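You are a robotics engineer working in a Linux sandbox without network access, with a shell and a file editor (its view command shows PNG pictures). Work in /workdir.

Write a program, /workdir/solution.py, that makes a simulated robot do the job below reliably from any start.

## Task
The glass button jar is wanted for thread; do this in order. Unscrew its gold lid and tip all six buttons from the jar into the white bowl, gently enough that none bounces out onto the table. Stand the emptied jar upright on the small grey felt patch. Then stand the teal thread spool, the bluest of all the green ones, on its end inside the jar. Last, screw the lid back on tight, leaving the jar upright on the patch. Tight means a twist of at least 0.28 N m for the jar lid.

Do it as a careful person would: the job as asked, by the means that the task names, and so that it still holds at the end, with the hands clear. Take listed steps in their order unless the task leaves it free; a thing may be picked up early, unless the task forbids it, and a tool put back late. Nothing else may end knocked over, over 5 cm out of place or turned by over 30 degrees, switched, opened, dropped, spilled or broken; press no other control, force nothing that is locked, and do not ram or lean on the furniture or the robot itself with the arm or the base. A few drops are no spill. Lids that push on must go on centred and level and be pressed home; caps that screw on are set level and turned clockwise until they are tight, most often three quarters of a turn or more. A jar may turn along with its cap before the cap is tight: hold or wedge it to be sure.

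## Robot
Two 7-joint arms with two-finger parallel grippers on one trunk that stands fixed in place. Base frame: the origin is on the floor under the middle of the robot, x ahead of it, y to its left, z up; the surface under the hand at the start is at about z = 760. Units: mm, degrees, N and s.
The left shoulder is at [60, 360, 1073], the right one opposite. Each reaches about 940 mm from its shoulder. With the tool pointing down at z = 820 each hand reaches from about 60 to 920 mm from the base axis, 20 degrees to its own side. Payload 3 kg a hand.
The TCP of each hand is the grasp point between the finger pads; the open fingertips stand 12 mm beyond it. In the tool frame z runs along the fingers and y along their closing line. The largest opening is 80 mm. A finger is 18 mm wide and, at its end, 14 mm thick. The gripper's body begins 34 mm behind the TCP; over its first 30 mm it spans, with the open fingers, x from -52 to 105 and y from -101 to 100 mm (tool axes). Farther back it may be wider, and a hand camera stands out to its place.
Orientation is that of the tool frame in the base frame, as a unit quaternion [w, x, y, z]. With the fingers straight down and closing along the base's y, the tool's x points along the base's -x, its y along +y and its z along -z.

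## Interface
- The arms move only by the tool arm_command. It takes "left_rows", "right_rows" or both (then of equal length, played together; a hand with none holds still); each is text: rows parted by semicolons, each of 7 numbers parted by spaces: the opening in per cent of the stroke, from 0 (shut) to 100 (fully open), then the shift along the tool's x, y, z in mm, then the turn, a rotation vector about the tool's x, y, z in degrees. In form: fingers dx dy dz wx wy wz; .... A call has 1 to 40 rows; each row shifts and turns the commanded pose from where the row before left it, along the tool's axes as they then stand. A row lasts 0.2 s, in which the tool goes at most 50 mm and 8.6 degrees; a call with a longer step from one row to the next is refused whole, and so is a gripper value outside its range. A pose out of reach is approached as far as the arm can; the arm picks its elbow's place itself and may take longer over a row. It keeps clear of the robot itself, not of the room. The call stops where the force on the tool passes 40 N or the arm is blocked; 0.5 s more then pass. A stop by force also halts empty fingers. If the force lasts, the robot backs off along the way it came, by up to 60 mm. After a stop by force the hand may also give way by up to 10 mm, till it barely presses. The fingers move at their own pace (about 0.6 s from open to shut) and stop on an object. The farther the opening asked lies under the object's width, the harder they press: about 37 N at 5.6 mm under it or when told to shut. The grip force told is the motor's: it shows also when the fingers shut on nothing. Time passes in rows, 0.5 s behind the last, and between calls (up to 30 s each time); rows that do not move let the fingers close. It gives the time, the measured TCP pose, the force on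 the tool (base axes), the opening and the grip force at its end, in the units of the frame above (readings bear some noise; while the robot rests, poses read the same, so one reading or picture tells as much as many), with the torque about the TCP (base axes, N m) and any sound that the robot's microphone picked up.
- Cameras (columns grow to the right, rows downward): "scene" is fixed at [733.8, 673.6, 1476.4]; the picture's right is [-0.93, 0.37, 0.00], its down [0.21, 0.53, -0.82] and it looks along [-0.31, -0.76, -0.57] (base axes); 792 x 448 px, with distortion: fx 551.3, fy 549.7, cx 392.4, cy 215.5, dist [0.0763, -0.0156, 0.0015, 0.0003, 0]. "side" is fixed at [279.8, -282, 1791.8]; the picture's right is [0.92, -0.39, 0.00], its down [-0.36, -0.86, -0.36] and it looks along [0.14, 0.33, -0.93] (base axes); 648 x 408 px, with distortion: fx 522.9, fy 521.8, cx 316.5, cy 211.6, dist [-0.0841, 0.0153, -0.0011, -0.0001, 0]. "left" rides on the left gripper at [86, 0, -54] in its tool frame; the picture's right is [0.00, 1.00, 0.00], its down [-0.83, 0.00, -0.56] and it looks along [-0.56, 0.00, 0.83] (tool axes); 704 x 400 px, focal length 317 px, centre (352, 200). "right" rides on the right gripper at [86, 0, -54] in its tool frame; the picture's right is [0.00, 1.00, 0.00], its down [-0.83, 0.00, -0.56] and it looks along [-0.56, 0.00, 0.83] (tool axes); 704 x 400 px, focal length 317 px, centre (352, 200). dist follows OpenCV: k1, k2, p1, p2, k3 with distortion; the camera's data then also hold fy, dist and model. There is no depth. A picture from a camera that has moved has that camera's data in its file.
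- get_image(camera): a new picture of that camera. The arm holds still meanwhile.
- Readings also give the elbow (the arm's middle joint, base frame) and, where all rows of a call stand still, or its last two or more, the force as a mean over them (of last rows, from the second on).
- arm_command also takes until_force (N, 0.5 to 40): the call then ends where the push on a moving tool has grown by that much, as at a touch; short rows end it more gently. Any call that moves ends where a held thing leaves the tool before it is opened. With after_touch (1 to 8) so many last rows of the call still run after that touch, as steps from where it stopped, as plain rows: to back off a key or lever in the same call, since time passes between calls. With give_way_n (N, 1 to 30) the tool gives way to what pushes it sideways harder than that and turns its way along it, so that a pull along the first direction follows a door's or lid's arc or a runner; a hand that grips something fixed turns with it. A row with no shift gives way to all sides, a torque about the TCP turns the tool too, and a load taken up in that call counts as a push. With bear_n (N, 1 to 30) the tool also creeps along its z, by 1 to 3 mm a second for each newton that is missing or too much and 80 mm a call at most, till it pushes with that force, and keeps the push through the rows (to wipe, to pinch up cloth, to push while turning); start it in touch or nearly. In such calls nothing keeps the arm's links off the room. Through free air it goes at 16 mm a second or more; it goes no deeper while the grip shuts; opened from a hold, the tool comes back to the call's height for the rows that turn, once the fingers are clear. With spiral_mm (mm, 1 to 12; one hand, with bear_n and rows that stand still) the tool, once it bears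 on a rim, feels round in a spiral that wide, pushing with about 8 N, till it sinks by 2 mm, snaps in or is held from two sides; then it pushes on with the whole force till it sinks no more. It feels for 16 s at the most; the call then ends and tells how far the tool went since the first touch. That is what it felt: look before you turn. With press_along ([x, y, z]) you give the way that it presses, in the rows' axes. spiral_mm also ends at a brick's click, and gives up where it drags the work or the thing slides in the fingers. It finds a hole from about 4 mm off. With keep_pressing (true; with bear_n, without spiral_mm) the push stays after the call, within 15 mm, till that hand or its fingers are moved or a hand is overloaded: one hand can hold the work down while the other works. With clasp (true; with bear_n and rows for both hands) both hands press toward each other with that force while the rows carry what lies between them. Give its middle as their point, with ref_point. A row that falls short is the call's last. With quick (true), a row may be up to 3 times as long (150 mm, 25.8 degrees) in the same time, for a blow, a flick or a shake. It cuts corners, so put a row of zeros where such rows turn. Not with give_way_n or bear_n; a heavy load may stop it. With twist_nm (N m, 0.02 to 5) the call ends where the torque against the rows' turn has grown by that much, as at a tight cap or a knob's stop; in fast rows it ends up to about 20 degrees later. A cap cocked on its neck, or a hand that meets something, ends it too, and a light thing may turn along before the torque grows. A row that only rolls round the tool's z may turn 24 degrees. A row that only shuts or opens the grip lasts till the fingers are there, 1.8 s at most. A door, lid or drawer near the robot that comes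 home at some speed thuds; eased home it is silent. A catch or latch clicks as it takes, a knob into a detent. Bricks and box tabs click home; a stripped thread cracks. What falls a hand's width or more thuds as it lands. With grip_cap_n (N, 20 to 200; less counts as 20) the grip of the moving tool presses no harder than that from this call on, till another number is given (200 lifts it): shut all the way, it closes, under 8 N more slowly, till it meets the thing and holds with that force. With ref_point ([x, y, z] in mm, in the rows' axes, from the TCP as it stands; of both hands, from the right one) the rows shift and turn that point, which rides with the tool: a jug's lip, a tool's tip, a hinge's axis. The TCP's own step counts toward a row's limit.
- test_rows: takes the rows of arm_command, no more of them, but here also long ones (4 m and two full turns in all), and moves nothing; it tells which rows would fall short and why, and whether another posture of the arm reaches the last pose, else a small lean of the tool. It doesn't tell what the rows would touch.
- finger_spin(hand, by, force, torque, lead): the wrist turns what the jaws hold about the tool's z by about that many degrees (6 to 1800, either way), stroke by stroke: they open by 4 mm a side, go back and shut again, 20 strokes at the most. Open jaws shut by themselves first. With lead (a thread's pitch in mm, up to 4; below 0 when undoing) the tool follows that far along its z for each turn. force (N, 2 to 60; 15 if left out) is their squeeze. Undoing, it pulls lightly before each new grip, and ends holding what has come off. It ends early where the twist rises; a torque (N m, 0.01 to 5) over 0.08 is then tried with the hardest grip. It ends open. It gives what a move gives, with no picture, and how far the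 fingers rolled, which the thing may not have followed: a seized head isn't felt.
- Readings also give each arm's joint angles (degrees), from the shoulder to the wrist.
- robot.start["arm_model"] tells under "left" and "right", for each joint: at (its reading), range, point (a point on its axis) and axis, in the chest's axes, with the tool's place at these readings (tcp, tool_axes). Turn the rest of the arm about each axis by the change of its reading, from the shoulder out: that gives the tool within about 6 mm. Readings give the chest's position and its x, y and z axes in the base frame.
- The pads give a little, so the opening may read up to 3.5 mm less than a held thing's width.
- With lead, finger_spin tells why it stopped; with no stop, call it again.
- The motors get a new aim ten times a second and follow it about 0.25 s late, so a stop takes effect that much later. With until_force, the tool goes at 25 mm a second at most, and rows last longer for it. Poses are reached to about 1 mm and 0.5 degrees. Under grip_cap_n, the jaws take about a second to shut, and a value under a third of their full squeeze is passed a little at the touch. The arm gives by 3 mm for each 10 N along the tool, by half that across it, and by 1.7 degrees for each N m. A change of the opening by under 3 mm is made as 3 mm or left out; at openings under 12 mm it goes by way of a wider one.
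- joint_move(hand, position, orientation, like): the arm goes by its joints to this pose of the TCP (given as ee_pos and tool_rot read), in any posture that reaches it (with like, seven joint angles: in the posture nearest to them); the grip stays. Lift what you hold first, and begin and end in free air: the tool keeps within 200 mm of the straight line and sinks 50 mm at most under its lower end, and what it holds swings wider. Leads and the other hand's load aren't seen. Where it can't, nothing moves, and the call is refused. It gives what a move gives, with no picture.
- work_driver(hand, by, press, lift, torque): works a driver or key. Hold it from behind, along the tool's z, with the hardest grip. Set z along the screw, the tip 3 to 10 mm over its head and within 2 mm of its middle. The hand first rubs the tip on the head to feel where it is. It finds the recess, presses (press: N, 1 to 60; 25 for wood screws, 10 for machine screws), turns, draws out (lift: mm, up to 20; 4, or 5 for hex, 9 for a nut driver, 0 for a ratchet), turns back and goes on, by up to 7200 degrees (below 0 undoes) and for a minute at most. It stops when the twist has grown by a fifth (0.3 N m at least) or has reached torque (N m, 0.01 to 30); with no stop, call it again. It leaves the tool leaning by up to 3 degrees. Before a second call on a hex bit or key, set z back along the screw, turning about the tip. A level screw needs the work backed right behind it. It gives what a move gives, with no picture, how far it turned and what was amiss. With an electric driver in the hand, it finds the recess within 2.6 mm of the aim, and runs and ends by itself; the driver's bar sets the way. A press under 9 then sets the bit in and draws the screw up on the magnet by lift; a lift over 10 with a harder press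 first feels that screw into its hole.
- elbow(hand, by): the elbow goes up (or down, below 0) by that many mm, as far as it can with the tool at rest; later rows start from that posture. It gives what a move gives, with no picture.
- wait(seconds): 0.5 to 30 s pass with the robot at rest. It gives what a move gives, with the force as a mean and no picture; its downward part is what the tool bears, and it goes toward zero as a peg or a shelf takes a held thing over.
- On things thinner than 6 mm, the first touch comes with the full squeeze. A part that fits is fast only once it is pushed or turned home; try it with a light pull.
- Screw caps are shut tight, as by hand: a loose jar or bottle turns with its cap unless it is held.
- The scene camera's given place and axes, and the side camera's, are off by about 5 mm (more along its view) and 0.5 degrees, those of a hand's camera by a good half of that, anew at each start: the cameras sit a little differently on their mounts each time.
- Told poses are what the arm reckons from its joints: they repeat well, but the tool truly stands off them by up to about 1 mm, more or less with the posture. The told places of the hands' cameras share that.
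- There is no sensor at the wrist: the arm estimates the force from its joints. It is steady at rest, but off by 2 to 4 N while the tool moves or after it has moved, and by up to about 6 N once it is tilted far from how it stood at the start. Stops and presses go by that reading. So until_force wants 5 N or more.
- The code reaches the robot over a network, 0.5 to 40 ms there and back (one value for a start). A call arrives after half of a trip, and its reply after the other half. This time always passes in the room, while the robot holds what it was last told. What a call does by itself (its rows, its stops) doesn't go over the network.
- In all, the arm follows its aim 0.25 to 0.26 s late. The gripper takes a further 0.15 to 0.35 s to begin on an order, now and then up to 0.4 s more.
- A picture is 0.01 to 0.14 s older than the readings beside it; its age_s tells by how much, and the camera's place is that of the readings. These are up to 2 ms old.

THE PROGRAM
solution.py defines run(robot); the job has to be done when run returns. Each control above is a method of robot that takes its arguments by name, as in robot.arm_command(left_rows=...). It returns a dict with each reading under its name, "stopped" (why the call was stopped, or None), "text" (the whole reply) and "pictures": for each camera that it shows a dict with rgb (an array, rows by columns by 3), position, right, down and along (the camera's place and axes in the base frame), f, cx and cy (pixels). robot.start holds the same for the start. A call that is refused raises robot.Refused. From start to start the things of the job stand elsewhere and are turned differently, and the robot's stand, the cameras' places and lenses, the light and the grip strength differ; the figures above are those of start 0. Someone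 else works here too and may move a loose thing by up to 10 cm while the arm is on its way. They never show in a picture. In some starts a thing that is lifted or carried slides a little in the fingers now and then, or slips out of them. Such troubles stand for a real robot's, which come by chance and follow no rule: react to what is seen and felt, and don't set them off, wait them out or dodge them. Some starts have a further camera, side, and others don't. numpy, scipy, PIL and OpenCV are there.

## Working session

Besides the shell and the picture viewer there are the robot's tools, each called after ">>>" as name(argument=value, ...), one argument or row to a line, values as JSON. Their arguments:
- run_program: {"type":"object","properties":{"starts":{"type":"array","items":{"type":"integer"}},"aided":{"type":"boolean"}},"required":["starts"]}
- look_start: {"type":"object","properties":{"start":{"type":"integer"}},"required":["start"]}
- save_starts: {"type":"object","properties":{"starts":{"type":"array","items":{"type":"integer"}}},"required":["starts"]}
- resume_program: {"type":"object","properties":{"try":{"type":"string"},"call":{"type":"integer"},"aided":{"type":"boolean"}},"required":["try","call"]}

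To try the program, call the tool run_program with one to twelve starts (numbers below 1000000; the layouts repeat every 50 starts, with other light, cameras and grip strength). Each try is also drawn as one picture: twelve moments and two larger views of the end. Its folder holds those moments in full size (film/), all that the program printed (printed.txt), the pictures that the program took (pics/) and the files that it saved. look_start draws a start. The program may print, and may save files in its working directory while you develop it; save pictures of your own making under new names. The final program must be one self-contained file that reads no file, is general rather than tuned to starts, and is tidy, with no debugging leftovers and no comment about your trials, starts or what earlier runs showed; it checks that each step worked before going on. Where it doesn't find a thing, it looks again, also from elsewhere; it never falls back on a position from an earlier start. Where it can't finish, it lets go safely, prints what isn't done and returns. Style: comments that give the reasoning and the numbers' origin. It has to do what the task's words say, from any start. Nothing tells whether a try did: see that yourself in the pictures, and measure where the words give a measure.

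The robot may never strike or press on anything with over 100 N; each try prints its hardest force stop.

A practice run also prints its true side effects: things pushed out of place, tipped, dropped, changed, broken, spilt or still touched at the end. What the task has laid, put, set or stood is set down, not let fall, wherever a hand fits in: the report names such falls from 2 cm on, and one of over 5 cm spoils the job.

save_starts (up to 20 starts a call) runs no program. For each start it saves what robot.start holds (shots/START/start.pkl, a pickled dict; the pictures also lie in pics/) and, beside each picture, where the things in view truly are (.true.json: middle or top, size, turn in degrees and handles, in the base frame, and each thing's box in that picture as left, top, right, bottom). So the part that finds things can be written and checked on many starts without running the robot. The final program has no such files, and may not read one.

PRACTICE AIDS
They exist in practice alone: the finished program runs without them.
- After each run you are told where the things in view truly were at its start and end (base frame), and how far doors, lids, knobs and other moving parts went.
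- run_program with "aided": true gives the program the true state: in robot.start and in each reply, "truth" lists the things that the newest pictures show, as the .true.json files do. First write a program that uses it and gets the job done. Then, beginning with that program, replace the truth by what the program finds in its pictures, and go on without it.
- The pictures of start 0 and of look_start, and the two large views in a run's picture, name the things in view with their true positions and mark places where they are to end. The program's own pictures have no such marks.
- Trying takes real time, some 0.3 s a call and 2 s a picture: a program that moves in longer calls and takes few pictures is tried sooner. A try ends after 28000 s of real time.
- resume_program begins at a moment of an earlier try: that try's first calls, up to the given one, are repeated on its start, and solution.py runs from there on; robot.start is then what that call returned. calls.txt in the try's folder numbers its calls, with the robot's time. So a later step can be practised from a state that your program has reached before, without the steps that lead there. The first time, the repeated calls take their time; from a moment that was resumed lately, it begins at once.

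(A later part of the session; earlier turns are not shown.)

View /workdir/runs/086_start209/film.png

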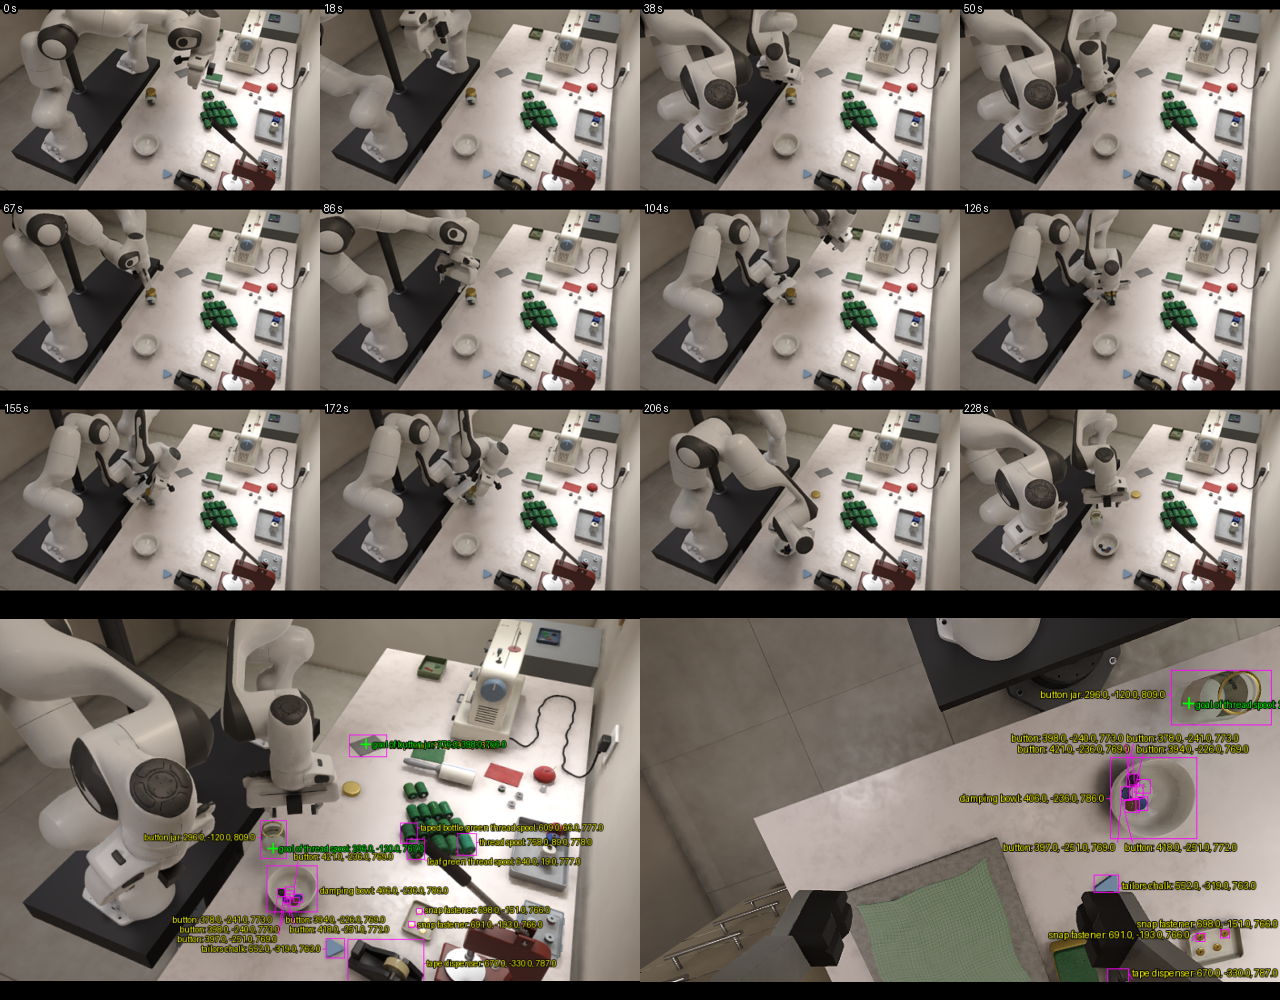

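```bash
cd /workdir && cat mk && wc -l src/*.py
```

```text
#!/bin/bash
# ./mk            final program;  ./mk d  with debug wrapper;  ./mk d STATEFILE STEP [extra.py]  resume
cd /workdir
python3 - "$@" <<'P'
import sys,glob
s='\n\n'.join(open(f).read().rstrip('\n')+'\n' for f in sorted(glob.glob('src/*.py')))
a=sys.argv[1:]
if a:
    s+=open('dev/dbg.py').read()
    if len(a)>2: s+='\nRESUME=(%r,%r)\n'%('/workdir/'+a[1],a[2])
    if len(a)>3: s+=open(a[3]).read()
    if len(a)==2: s+=open(a[1]).read()
open('solution.py','w').write(s)
compile(s,'solution.py','exec')
P
python3 -m pyflakes solution.py 2>/dev/null | grep -v "imported but\|redefinition" ; wc -l solution.py
   111 src/a_geom.py
   179 src/b_arm.py
   299 src/c_hand.py
    88 src/d_shot.py
   437 src/e_see.py
  1215 src/f_job.py
  2329 total
```

```bash
cd /workdir && sed -n 1,420p src/f_job.py
```

```text
# ---------------------------------------------------------------- how things are held

def ball_ring(radius, z, size, count=6):
    return np.column_stack([circle(radius, z)[::60 // count], np.full(count, size)])


# Balls that cover what is carried, in its own frame.
JAR_BALLS = np.vstack([ball_ring(20, 15, 14), ball_ring(20, 38, 14), ball_ring(20, 60, 14), ball_ring(13, 86, 14)])
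LID_BALLS = ball_ring(19, -7.5, 8)
SPOOL_BALLS = np.array([(0, 0, z, SPOOL_R) for z in (-12, 0, 12)], float)
PAD = np.array([0.0, 0.0, 2.0])   # middle of the pads, which run from -8 to 12 along the tool's z
PAD_CORNERS = np.array([(x, 0, z) for x in (-9, 9) for z in (-8, 12)], float)
# Angles, from the holder's line, between which the lid hand can swing without meeting the holder's
# camera. The shorter strokes are for places close to its shoulder.
OPENING = ((-40, 40), (-50, 10), (-50, -10))
CLOSING = tuple(ends[::-1] for ends in OPENING)
PITCH = 4.0      # mm that the lid rises in a full turn
TIGHT = 0.28     # N m, from the task
Hold = namedtuple("Hold", "cost holder heading postures ends")


def carried(T, balls):
    return np.column_stack([balls[:, :3] @ T[:3, :3].T + T[:3, 3], balls[:, 3]])


def pads_at(point, R):
    return pose(point - R @ PAD, R)


def side_hold(jar, heading, back=0.0):
    """The holder's pose: camera on top, fingers on the straight part of the jar.

    Pitched down by 8 degrees at this height, the box under the gripper clears the table by 8 mm;
    6 mm short of the axis, the gripper's body clears the glass.
    """
    return pose(jar + 53 * Z - (6 + back) * toward(heading), tool(heading + 180, -82))


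def side_approach(jar, heading):
    return [moved(side_hold(jar, heading, 75), 60 * Z), side_hold(jar, heading, 75), side_hold(jar, heading)]


def top_hold(top, heading, lean=25):
    """A hold on the lid or the neck. Leaning by 25 degrees, the hand clears the holder's camera."""
    return pads_at(top - Z, tool(heading, lean))


def stroke(top, heading, start, end, rise=0.0):
    """The lid hand's poses from one angle to another, counted from the holder's line."""
    parts = np.linspace(0, 1, int(abs(end - start) / 5) + 2)
    return [top_hold(top + s * rise * Z, heading + 180 + start + s * (end - start)) for s in parts]


def lid_work(top, heading, start, end):
    """The lid hand's way down beside the holder's camera and through one stroke."""
    poses = stroke(top, heading, start, end)
    return [moved(poses[0], 80 * Z + 25 * toward(heading)), moved(poses[0], 35 * Z), *poses[::3], poses[-1]]


def spool_hold(centre, top, at=SPOOL_L / 2 - 1, lean=30):
    """A hold on the lying spool, so far from its centre toward the end that top points to.

    The steeper the lean, the higher the hold, or the box on the hand meets other spools.
    """
    return pads_at(centre + at * top + (4 + max(0, lean - 30) / 2) * Z, tool(heading_of(top), -lean))


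def pouring(bowl, heading, roll, held):
    """Tool poses, 10 degrees apart, that tip the jar toward heading with its lip low over the bowl.

    held is the jar's pose in the tool frame, and roll is how far the fingers point off the heading.
    Buttons slide from about 100 degrees on, but the shoulder, 33 degrees flatter than the wall, can
    hold them up to 155; so the poses go on to 170.
    """
    held = held @ pose(np.zeros(3), turn(Z, heading_of(held[2, :3])))
    balls = np.vstack([JAR_BALLS, carried(np.linalg.inv(held), BALLS[LINK == 7, 1:])])
    jars, lifts = [], []
    for tilt in range(0, 171, 10):
        tip = turn(Z, heading) @ turn(Y, tilt)
        # The jar starts beside the bowl. Buttons fly on for 2 to 6 cm, so the lip stays short of the middle.
        lip = bowl - np.interp(tilt, (0, 90, 140, 170), (100, 22, 22, 10)) * toward(heading)
        jars.append(pose(lip - tip @ (21, 0, JAR_H), tip @ turn(Z, roll)))
        x, y, z, size = carried(jars[-1], balls).T
        over = (np.hypot(x - bowl[0], y - bowl[1]) - BOWL_R + 3).clip(-50)
        rim = BOWL_H + np.sqrt(((size + 10) ** 2 - over ** 2).clip(0))
        floor = np.where(abs(over) < size + 10, np.maximum(rim, size), size + np.where(over < 0, 25, 12))
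        # Upright, it is carried just higher than the rim: from there its camera sees the whole bowl.
        lifts.append(max((TABLE + floor - z).max(), np.interp(tilt, (0, 100), (JAR_H + BOWL_H + 10, 42))))
    # Smoothed upward, so that the jar does not bob.
    lifts = ndimage.uniform_filter1d(ndimage.maximum_filter1d(lifts, 3), 3)
    return [moved(jar, lift * Z) @ np.linalg.inv(held) for jar, lift in zip(jars, lifts)]


def laying_over(jar, heading, held):
    """Tool poses that lay the jar over toward heading, low above the table.

    It goes 10 degrees past level, so that a spool wedged between wall and floor comes free.
    """
    balls = np.vstack([JAR_BALLS, carried(np.linalg.inv(held), BALLS[LINK == 7, 1:])])
    middle, poses = jar[:3, 3] + JAR_H / 2 * Z, []
    for tilt in range(0, 101, 10):
        T = pose(middle, turn(toward(heading + 90), tilt)) @ pose(-middle) @ jar
        _, _, z, size = carried(T, balls).T
        poses.append(moved(T, max(0, (TABLE + 18 + size - z).max()) * Z) @ np.linalg.inv(held))
    return poses


def upright(held, R, origin):
    """Tool pose near the orientation R that has the held thing upright, its origin at origin."""
    R = swing(R @ held[:3, 2], Z) @ R
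    return pose(origin - R @ held[:3, 3], R)


# ---------------------------------------------------------------- the job

class Job:
    def __init__(self, robot):
        self.world = World()
        readings = dict(robot.start)
        self.left, self.right = (Hand(robot, side, readings, self.world) for side in ("left", "right"))
        self.left.other, self.right.other = self.right, self.left
        self.worker, self.holder = self.left, self.right
        self.jar = self.bowl = self.felt = self.lid = self.spool = None
        self.capped = self.tight = True
        self.jolted = False   # whether the jar has slipped from the fingers since the spool was last seen
        self.shot = None   # the picture in which a thing was last located
        self.divide = None  # blueness that parts the teal thread from the other greens in this light
        self.hold = None   # how the holder has the jar, as long as that stands
        self.tried = []    # places where work on the lid was begun
        self.missed = []   # directions from which the fingers have not got hold of the spool
        self.flaws = []    # what went amiss and cannot be mended
        self.blind = {}    # for each thing, camera places from which it was last looked for in vain

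    # ---- looking

    def rest(self, hand):
        if np.linalg.norm(hand.pose[:3, 3] - hand.rest_pose[:3, 3]) > 20:
            hand.reach([[hand.rest_pose]])

    def survey(self):
        """Look the table over with both cameras: where the job's things are, and what else is there."""
        pairs = []
        # Straight down, then ahead, then from high enough to see the tops of tall things.
        for x, z, lean in ((380, 1160, -19), (450, 1160, 0), (330, 1340, 10)):
            for hand, y in ((self.left, 260), (self.right, -260)):
                hand.fingers(80)
                hand.go(pose((x, y, z), tool(0, lean)), step=45)
                first = hand.shoot()
                hand.shift(45 * Y)
                pairs.append((first, hand.shoot()))
        views = [(shot, shot.hit(shot.centre, TABLE)) for shot, _ in pairs]
        lids = [find_lid(shot, TABLE + LID_TOP, middle, 480, CAPPED_SHAPE) for shot, middle in views[:4]]
        lid = next((T[:3, 3] for T in lids if T is not None), None)
        bowl, felt = (max((find(shot, middle, 480) for shot, middle in views[:2]), key=lambda f: f[1])[0]
                      for find in (find_bowl, find_felt))
        spool, self.divide = teal_among_greens(views)

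        # The near looks need the clutter, and the clutter map needs the job's things taken out.
        heights, bare = clutter_map(pairs)
        seen = [p for p in (lid, spool) + tuple(T[:3, 3] for T in (bowl, felt) if T is not None) if p is not None]
        self.world.set_clutter(heights * (grid_points()[..., 0] > min(p[0] for p in seen)))
        self.rest(self.holder)
        self.jar = None if lid is None else at_height(lid, TABLE)
        self.see_jar()
        self.calibrate(self.worker)
        self.bowl = None if bowl is None else bowl[:3, 3]
        self.felt = felt
        self.spool = None if spool is None else pose(spool)
        self.see_felt()
        self.see_bowl()
        self.see_jar()

        points = grid_points()
        places = [(self.jar, JAR_R), (self.bowl, BOWL_R), (self.felt[:3, 3], 64)]
        # Only what lies beyond the nearest of the job's things is sure to be table and not floor.
        table = points[..., 0] > min(p[0] - 0.8 * radius for p, radius in places)
        places += [(p, 40) for p in seen if p is not spool]   # where they were when the map was made
        own = np.any([apart(points, p) < radius + 22 for p, radius in places], 0)
        self.world.set_clutter(heights * (table & ~own))
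        self.world.bare = ndimage.distance_transform_edt(np.pad(table & (bare | own), 1), CELL)[1:-1, 1:-1]
        self.rest(self.worker)
        self.calibrate(self.holder)
        self.rest(self.holder)

    def calibrate(self, hand):
        """Measure where the hand's camera truly sits, by looking at the lid from three sides."""
        for _ in range(3):
            top, sightings, headings = self.jar + LID_TOP * Z, [], list(range(0, 360, 20))
            for _ in range(3):
                try:
                    shot = hand.look(top, 145, (0, 20, -20), headings)
                except Trouble:
                    break
                shot.frame = shot.told
                T = find_lid(shot, top[2], top, 40, CAPPED_SHAPE, ANY_HEIGHT)
                if T is not None:
                    sightings.append((shot.told, T))
                used = heading_of(shot.told[:3, 0]) - 90
                headings = [h for h in headings if abs((h - used + 180) % 360 - 180) > 70]
            if len(sightings) > 1:
                correction, misfit = camera_correction(sightings)
                if misfit < 2:
                    hand.correction = correction
                    return
            self.see_jar(hand)   # the sightings disagree: the jar may have been moved meanwhile
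        raise Trouble(f"the {hand.side} camera could not be checked")

    def locate(self, name, find, guess, z, distance, hand=None, **directions):
        """Pose of a thing, from a near look at where it was; failing that, from other and wider looks."""
        hand = hand or self.worker
        looks = [] if guess is None else [(guess, True), (guess, True), (guess, False)]
        looks += [((x, y), False) for x in (350, 580, 780) for y in (50, 330, -230)]
        failed = self.blind.setdefault(name, [])
        for _ in range(len(looks) + 5):
            if not looks:
                break
            place, near = looks.pop(0)
            target = at_height(place, z)
            try:
                shot = hand.look(target, distance if near else 340, avoid=failed, **directions if near else {})
            except Trouble:
                continue
            T = find(shot, target, 110 if near else 300)
            if T is None:
                failed.append(shot.place)
            elif near and apart(T[:3, 3], target) < 25:
                failed.clear()
                self.shot = shot
                return T
            else:
                looks.insert(0, (T[:3, 3], True))
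        raise Trouble(f"the {name} was not found")

    def on_felt(self, p, inset=0.0):
        """Whether p lies over the felt, at least inset mm from its edges."""
        if self.felt is None:
            return False
        local = self.felt[:3, :3].T @ (p - self.felt[:3, 3])
        return (abs(local[:2]) < np.array(FELT_SIZE) / 2 - inset).all()

    def set_jar(self, p):
        self.jar = at_height(p, TABLE + FELT_H * self.on_felt(p))
        self.world.things["jar"] = (self.jar, JAR_R, LID_TOP + 3)

    def jar_in(self, shot, near, reach):
        """The standing jar in a picture, by its lid or else by the ring on its neck."""
        base = TABLE + FELT_H * self.on_felt(near)
        T = find_lid(shot, base + LID_TOP, near, reach, CAPPED_SHAPE, (5, 5, 3, 0.01, 0.01, 0.01))
        if T is not None and abs(T[2, 3] - base - LID_TOP) < 15:
            self.capped = True
            return moved(T, -LID_TOP * Z)
        T = find_ring(shot, base, near, reach, (5, 5, 1, 0.01, 0.01, 0.01))
        self.capped &= T is None
        return T

    def see_jar(self, hand=None):
        self.set_jar(self.locate("jar", self.jar_in, self.jar, TABLE + LID_TOP, 170, hand)[:3, 3])

    def see_bowl(self):
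        self.set_bowl(self.locate("bowl", lambda *view: find_bowl(*view)[0], self.bowl, TABLE + BOWL_H, 300)[:3, 3])

    def set_bowl(self, p):
        self.bowl = p
        self.world.things["bowl"] = (p, BOWL_R, BOWL_H)

    def see_felt(self):
        def round_the_jar(shot, near, reach):
            if "jar" in self.world.things:
                shot.shown[shot.cover(JAR_SHAPE + self.jar)] = 0
            jar = self.holder.pose[:3, 3] if self.holder.cargo else self.jar
            return find_felt(shot, near, reach, jar, self.felt)[0]

        guess, directions = None if self.felt is None else self.felt[:3, 3], {}
        if self.on_felt(self.jar, -20):   # with the jar on it, most of it shows from beside a long edge
            along = heading_of(self.felt[:3, 0])
            directions = dict(headings=[along + a for a in (60, 90, 120, 240, 270, 300)], slants=(25, -25, 12, -12))
        self.felt = self.locate("felt", round_the_jar, guess, TABLE, 290, **directions)

    def see_lid(self):
        def lying(shot, near, reach):
            T = find_lid(shot, TABLE + LID_H, near, reach, slack=(5, 5, 2, 0.01, 0.01, 0.01))
            return T if T is not None and abs(T[2, 3] - TABLE - LID_H) < 8 else None

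        self.set_lid(self.locate("lid", lying, self.lid, TABLE + LID_H, 190)[:3, 3])

    def set_lid(self, p):
        self.lid = at_height(p, TABLE + LID_H + FELT_H * self.on_felt(p))
        self.world.things["lid"] = (self.lid - LID_H * Z, LID_R, LID_H)

    def see_spool(self):
        guess = None if self.spool is None else self.spool[:3, 3]
        find = partial(find_spool, divide=self.divide)
        self.set_spool(self.locate("teal spool", find, guess, TABLE + SPOOL_R, 200))

    def set_spool(self, T):
        self.spool = T
        self.world.things["spool"] = (at_height(T[:3, 3], TABLE), 30, 2 * (T[2, 3] - TABLE))

    def free_spots(self, near, radius, count=8):
        """Places on the bare table with so much room round them, the nearest first."""
        points = grid_points()
        room = self.world.bare.copy()
        for foot, size, _ in [*self.world.things.values(), (self.felt[:3, 3], 75, 0)]:
            room = np.minimum(room, apart(points, foot) - size)
        points = points[room > radius]
        spots = []
        while len(points) and len(spots) < count:
            spots.append(points[apart(points, near).argmin()])
            points = points[apart(points, spots[-1]) > 60]
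        return spots

    # ---- carrying

    def take(self, hand, name, T, balls, width):
        """Shut the fingers on a thing at the pose T, and from now on plan with it in the hand."""
        hand.shut_on(width)
        if not hand.holds(width):
            raise Trouble(f"the {name} is not in the fingers")
        hand.held = np.linalg.inv(hand.pose) @ T
        hand.held[1, 3] = 0   # the fingers have centred it between them
        hand.load, hand.width, hand.cargo = carried(hand.held, balls), width, name
        self.world.things.pop(name, None)

    def descend(self, hand, T, spare=1.0):
        """Feel down onto a hold. Something in the way ends that well short of it."""
        if hand.feel(T, step=4) and np.linalg.norm(hand.pose[:3, 3] - T[:3, 3]) > spare:
            raise Trouble(f"the {hand.side} hand met something")
        if np.linalg.norm(hand.pose[:3, 3] - T[:3, 3]) < 4 and spare <= 1:
            hand.go(T)

    def set_down(self, hand, T):
        """Lower what the hand holds until it rests, at about the tool pose T, and let go."""
        above = np.clip(hand.pose[2, 3] - T[2, 3], 5, 15)
        hand.go(moved(T, above * Z), step=above)
        if not hand.feel(moved(T, -15 * Z), step=1, force=5):
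            raise Trouble(f"the {hand.cargo} found nothing to stand on")
        where = hand.pose @ hand.held
        {"jar": self.set_jar, "lid": self.set_lid}.get(hand.cargo, lambda p: self.set_spool(where))(where[:3, 3])
        hand.fingers(min(80, hand.width + 25))

    def level_paths(self, hand, goals):
        """Ways to each goal that keep the jar upright: up, over and round, down; each with a cost.

        The jar may slide or slip out on the way, so it is best kept low and not over the bowl.
        """
        here, paths = hand.pose, []
        for goal in goals:
            spin = (heading_of(goal[:3, 1]) - heading_of(here[:3, 1]) + 180) % 360 - 180
            line = np.linspace(here[:3, 3], goal[:3, 3], 31)
            routes = [(line[15], lift, lift / 30) for lift in (0, 45, 95)]
            if apart(line, self.bowl).min() < BOWL_R + JAR_R:
                aside = 180 * toward(heading_of(line[-1] - line[0]) + 90)
                routes = [(line[15], 70, 5)] + [(self.bowl + side * aside, lift, 0.5 + lift / 30)
                                                for side in (1, -1) for lift in (0, 45)]
            for via, lift, cost in routes:
                z = line[:, 2].min() + lift
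                start, end = (moved(T, max(0, z - T[2, 3]) * Z) for T in (here, goal))
                for angle in (spin, spin - 360 * np.sign(spin)) if abs(spin) > 120 else (spin,):
                    middle = pose(at_height(via, z), turn(Z, angle / 2) @ here[:3, :3])
                    paths.append((cost, [start, middle, end, goal]))
        return paths

    def carry_jar(self, hand, places):
        """Carry the jar upright and low to the handiest of these places, and stand it there."""
        R = hand.pose[:3, :3]
        stands = [upright(hand.held, turn(Z, a) @ R, p) for p in places for a in range(-180, 180, 15)]
        if not stands:
            return False
        costs, paths = zip(*self.level_paths(hand, [moved(T, 22 * Z) for T in stands]))
        whole = [path + [moved(path[-1], -22 * Z)] for path in paths]
        for _, i, _ in hand.rank(whole, True, costs)[:12]:
            path, goal = paths[i], paths[i][-1]
            if hand.can_follow(whole[i]):
                place = (goal @ hand.held)[:3, 3] - 22 * Z
                hand.go(*path, step=18, twist=5)
                if hand is self.holder:
                    self.see_jar_in_hand()
                self.set_down(hand, upright(hand.held, goal[:3, :3], place))
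                return True
        return False

    # ---- the jar

    def holds(self, jar, strokes):
        """Ways to hold the jar from the side, best first, that leave room for one of the strokes.

        Close to the left shoulder that arm is too folded to close the jar; the hands then change
        parts. A cost over 11 means joints within a few degrees of their limits.
        """
        headings, holds = range(-180, 180, 10), []
        for holder in (self.right, self.left) if strokes is CLOSING else (self.holder,):
            worker = holder.other
            parked = worker.rank([[worker.rest_pose]], skip=("jar",))
            for cost, i, way in holder.rank([side_approach(jar, h) for h in headings], skip=("jar",),
                                            other_q=parked[0][2][0] if parked else None)[:14]:
                if way[-1][3] < np.radians(42):   # within 6 mm of full stretch the hand swerves into the jar
                    continue
                work = worker.rank([lid_work(jar + LID_TOP * Z, headings[i], *ends) for ends in strokes],
                                   bias=(0, 2.5, 4.5), skip=("jar",), other_q=way[-1], paired=True)
                holds += [Hold(cost + more, holder, headings[i], way, strokes[k]) for more, k, _ in work[:1]]
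                if not strokes:
                    holds.append(Hold(cost, holder, headings[i], way, None))
            if any(hold.cost < 7 for hold in holds):
                break
        return sorted((hold for hold in holds if hold.cost < 11 or not strokes), key=lambda hold: hold.cost)

    def plan_hold(self, strokes):
        """Look at the jar and give the ways to hold it.

        If there are none, or the lid has twice given trouble in this place, it is moved first.
        """
        self.rest(self.holder)
        self.see_jar()
        holds = self.holds(self.jar, strokes)
        if not holds or sum(apart(p, self.jar) < 30 for p, kind in self.tried if strokes and kind is strokes) > 1:
            self.shift_jar(self.workplaces(self.jar, strokes))
            self.see_jar()
            holds = self.holds(self.jar, strokes)
        if not holds:
            raise Trouble("the jar cannot be held")
```

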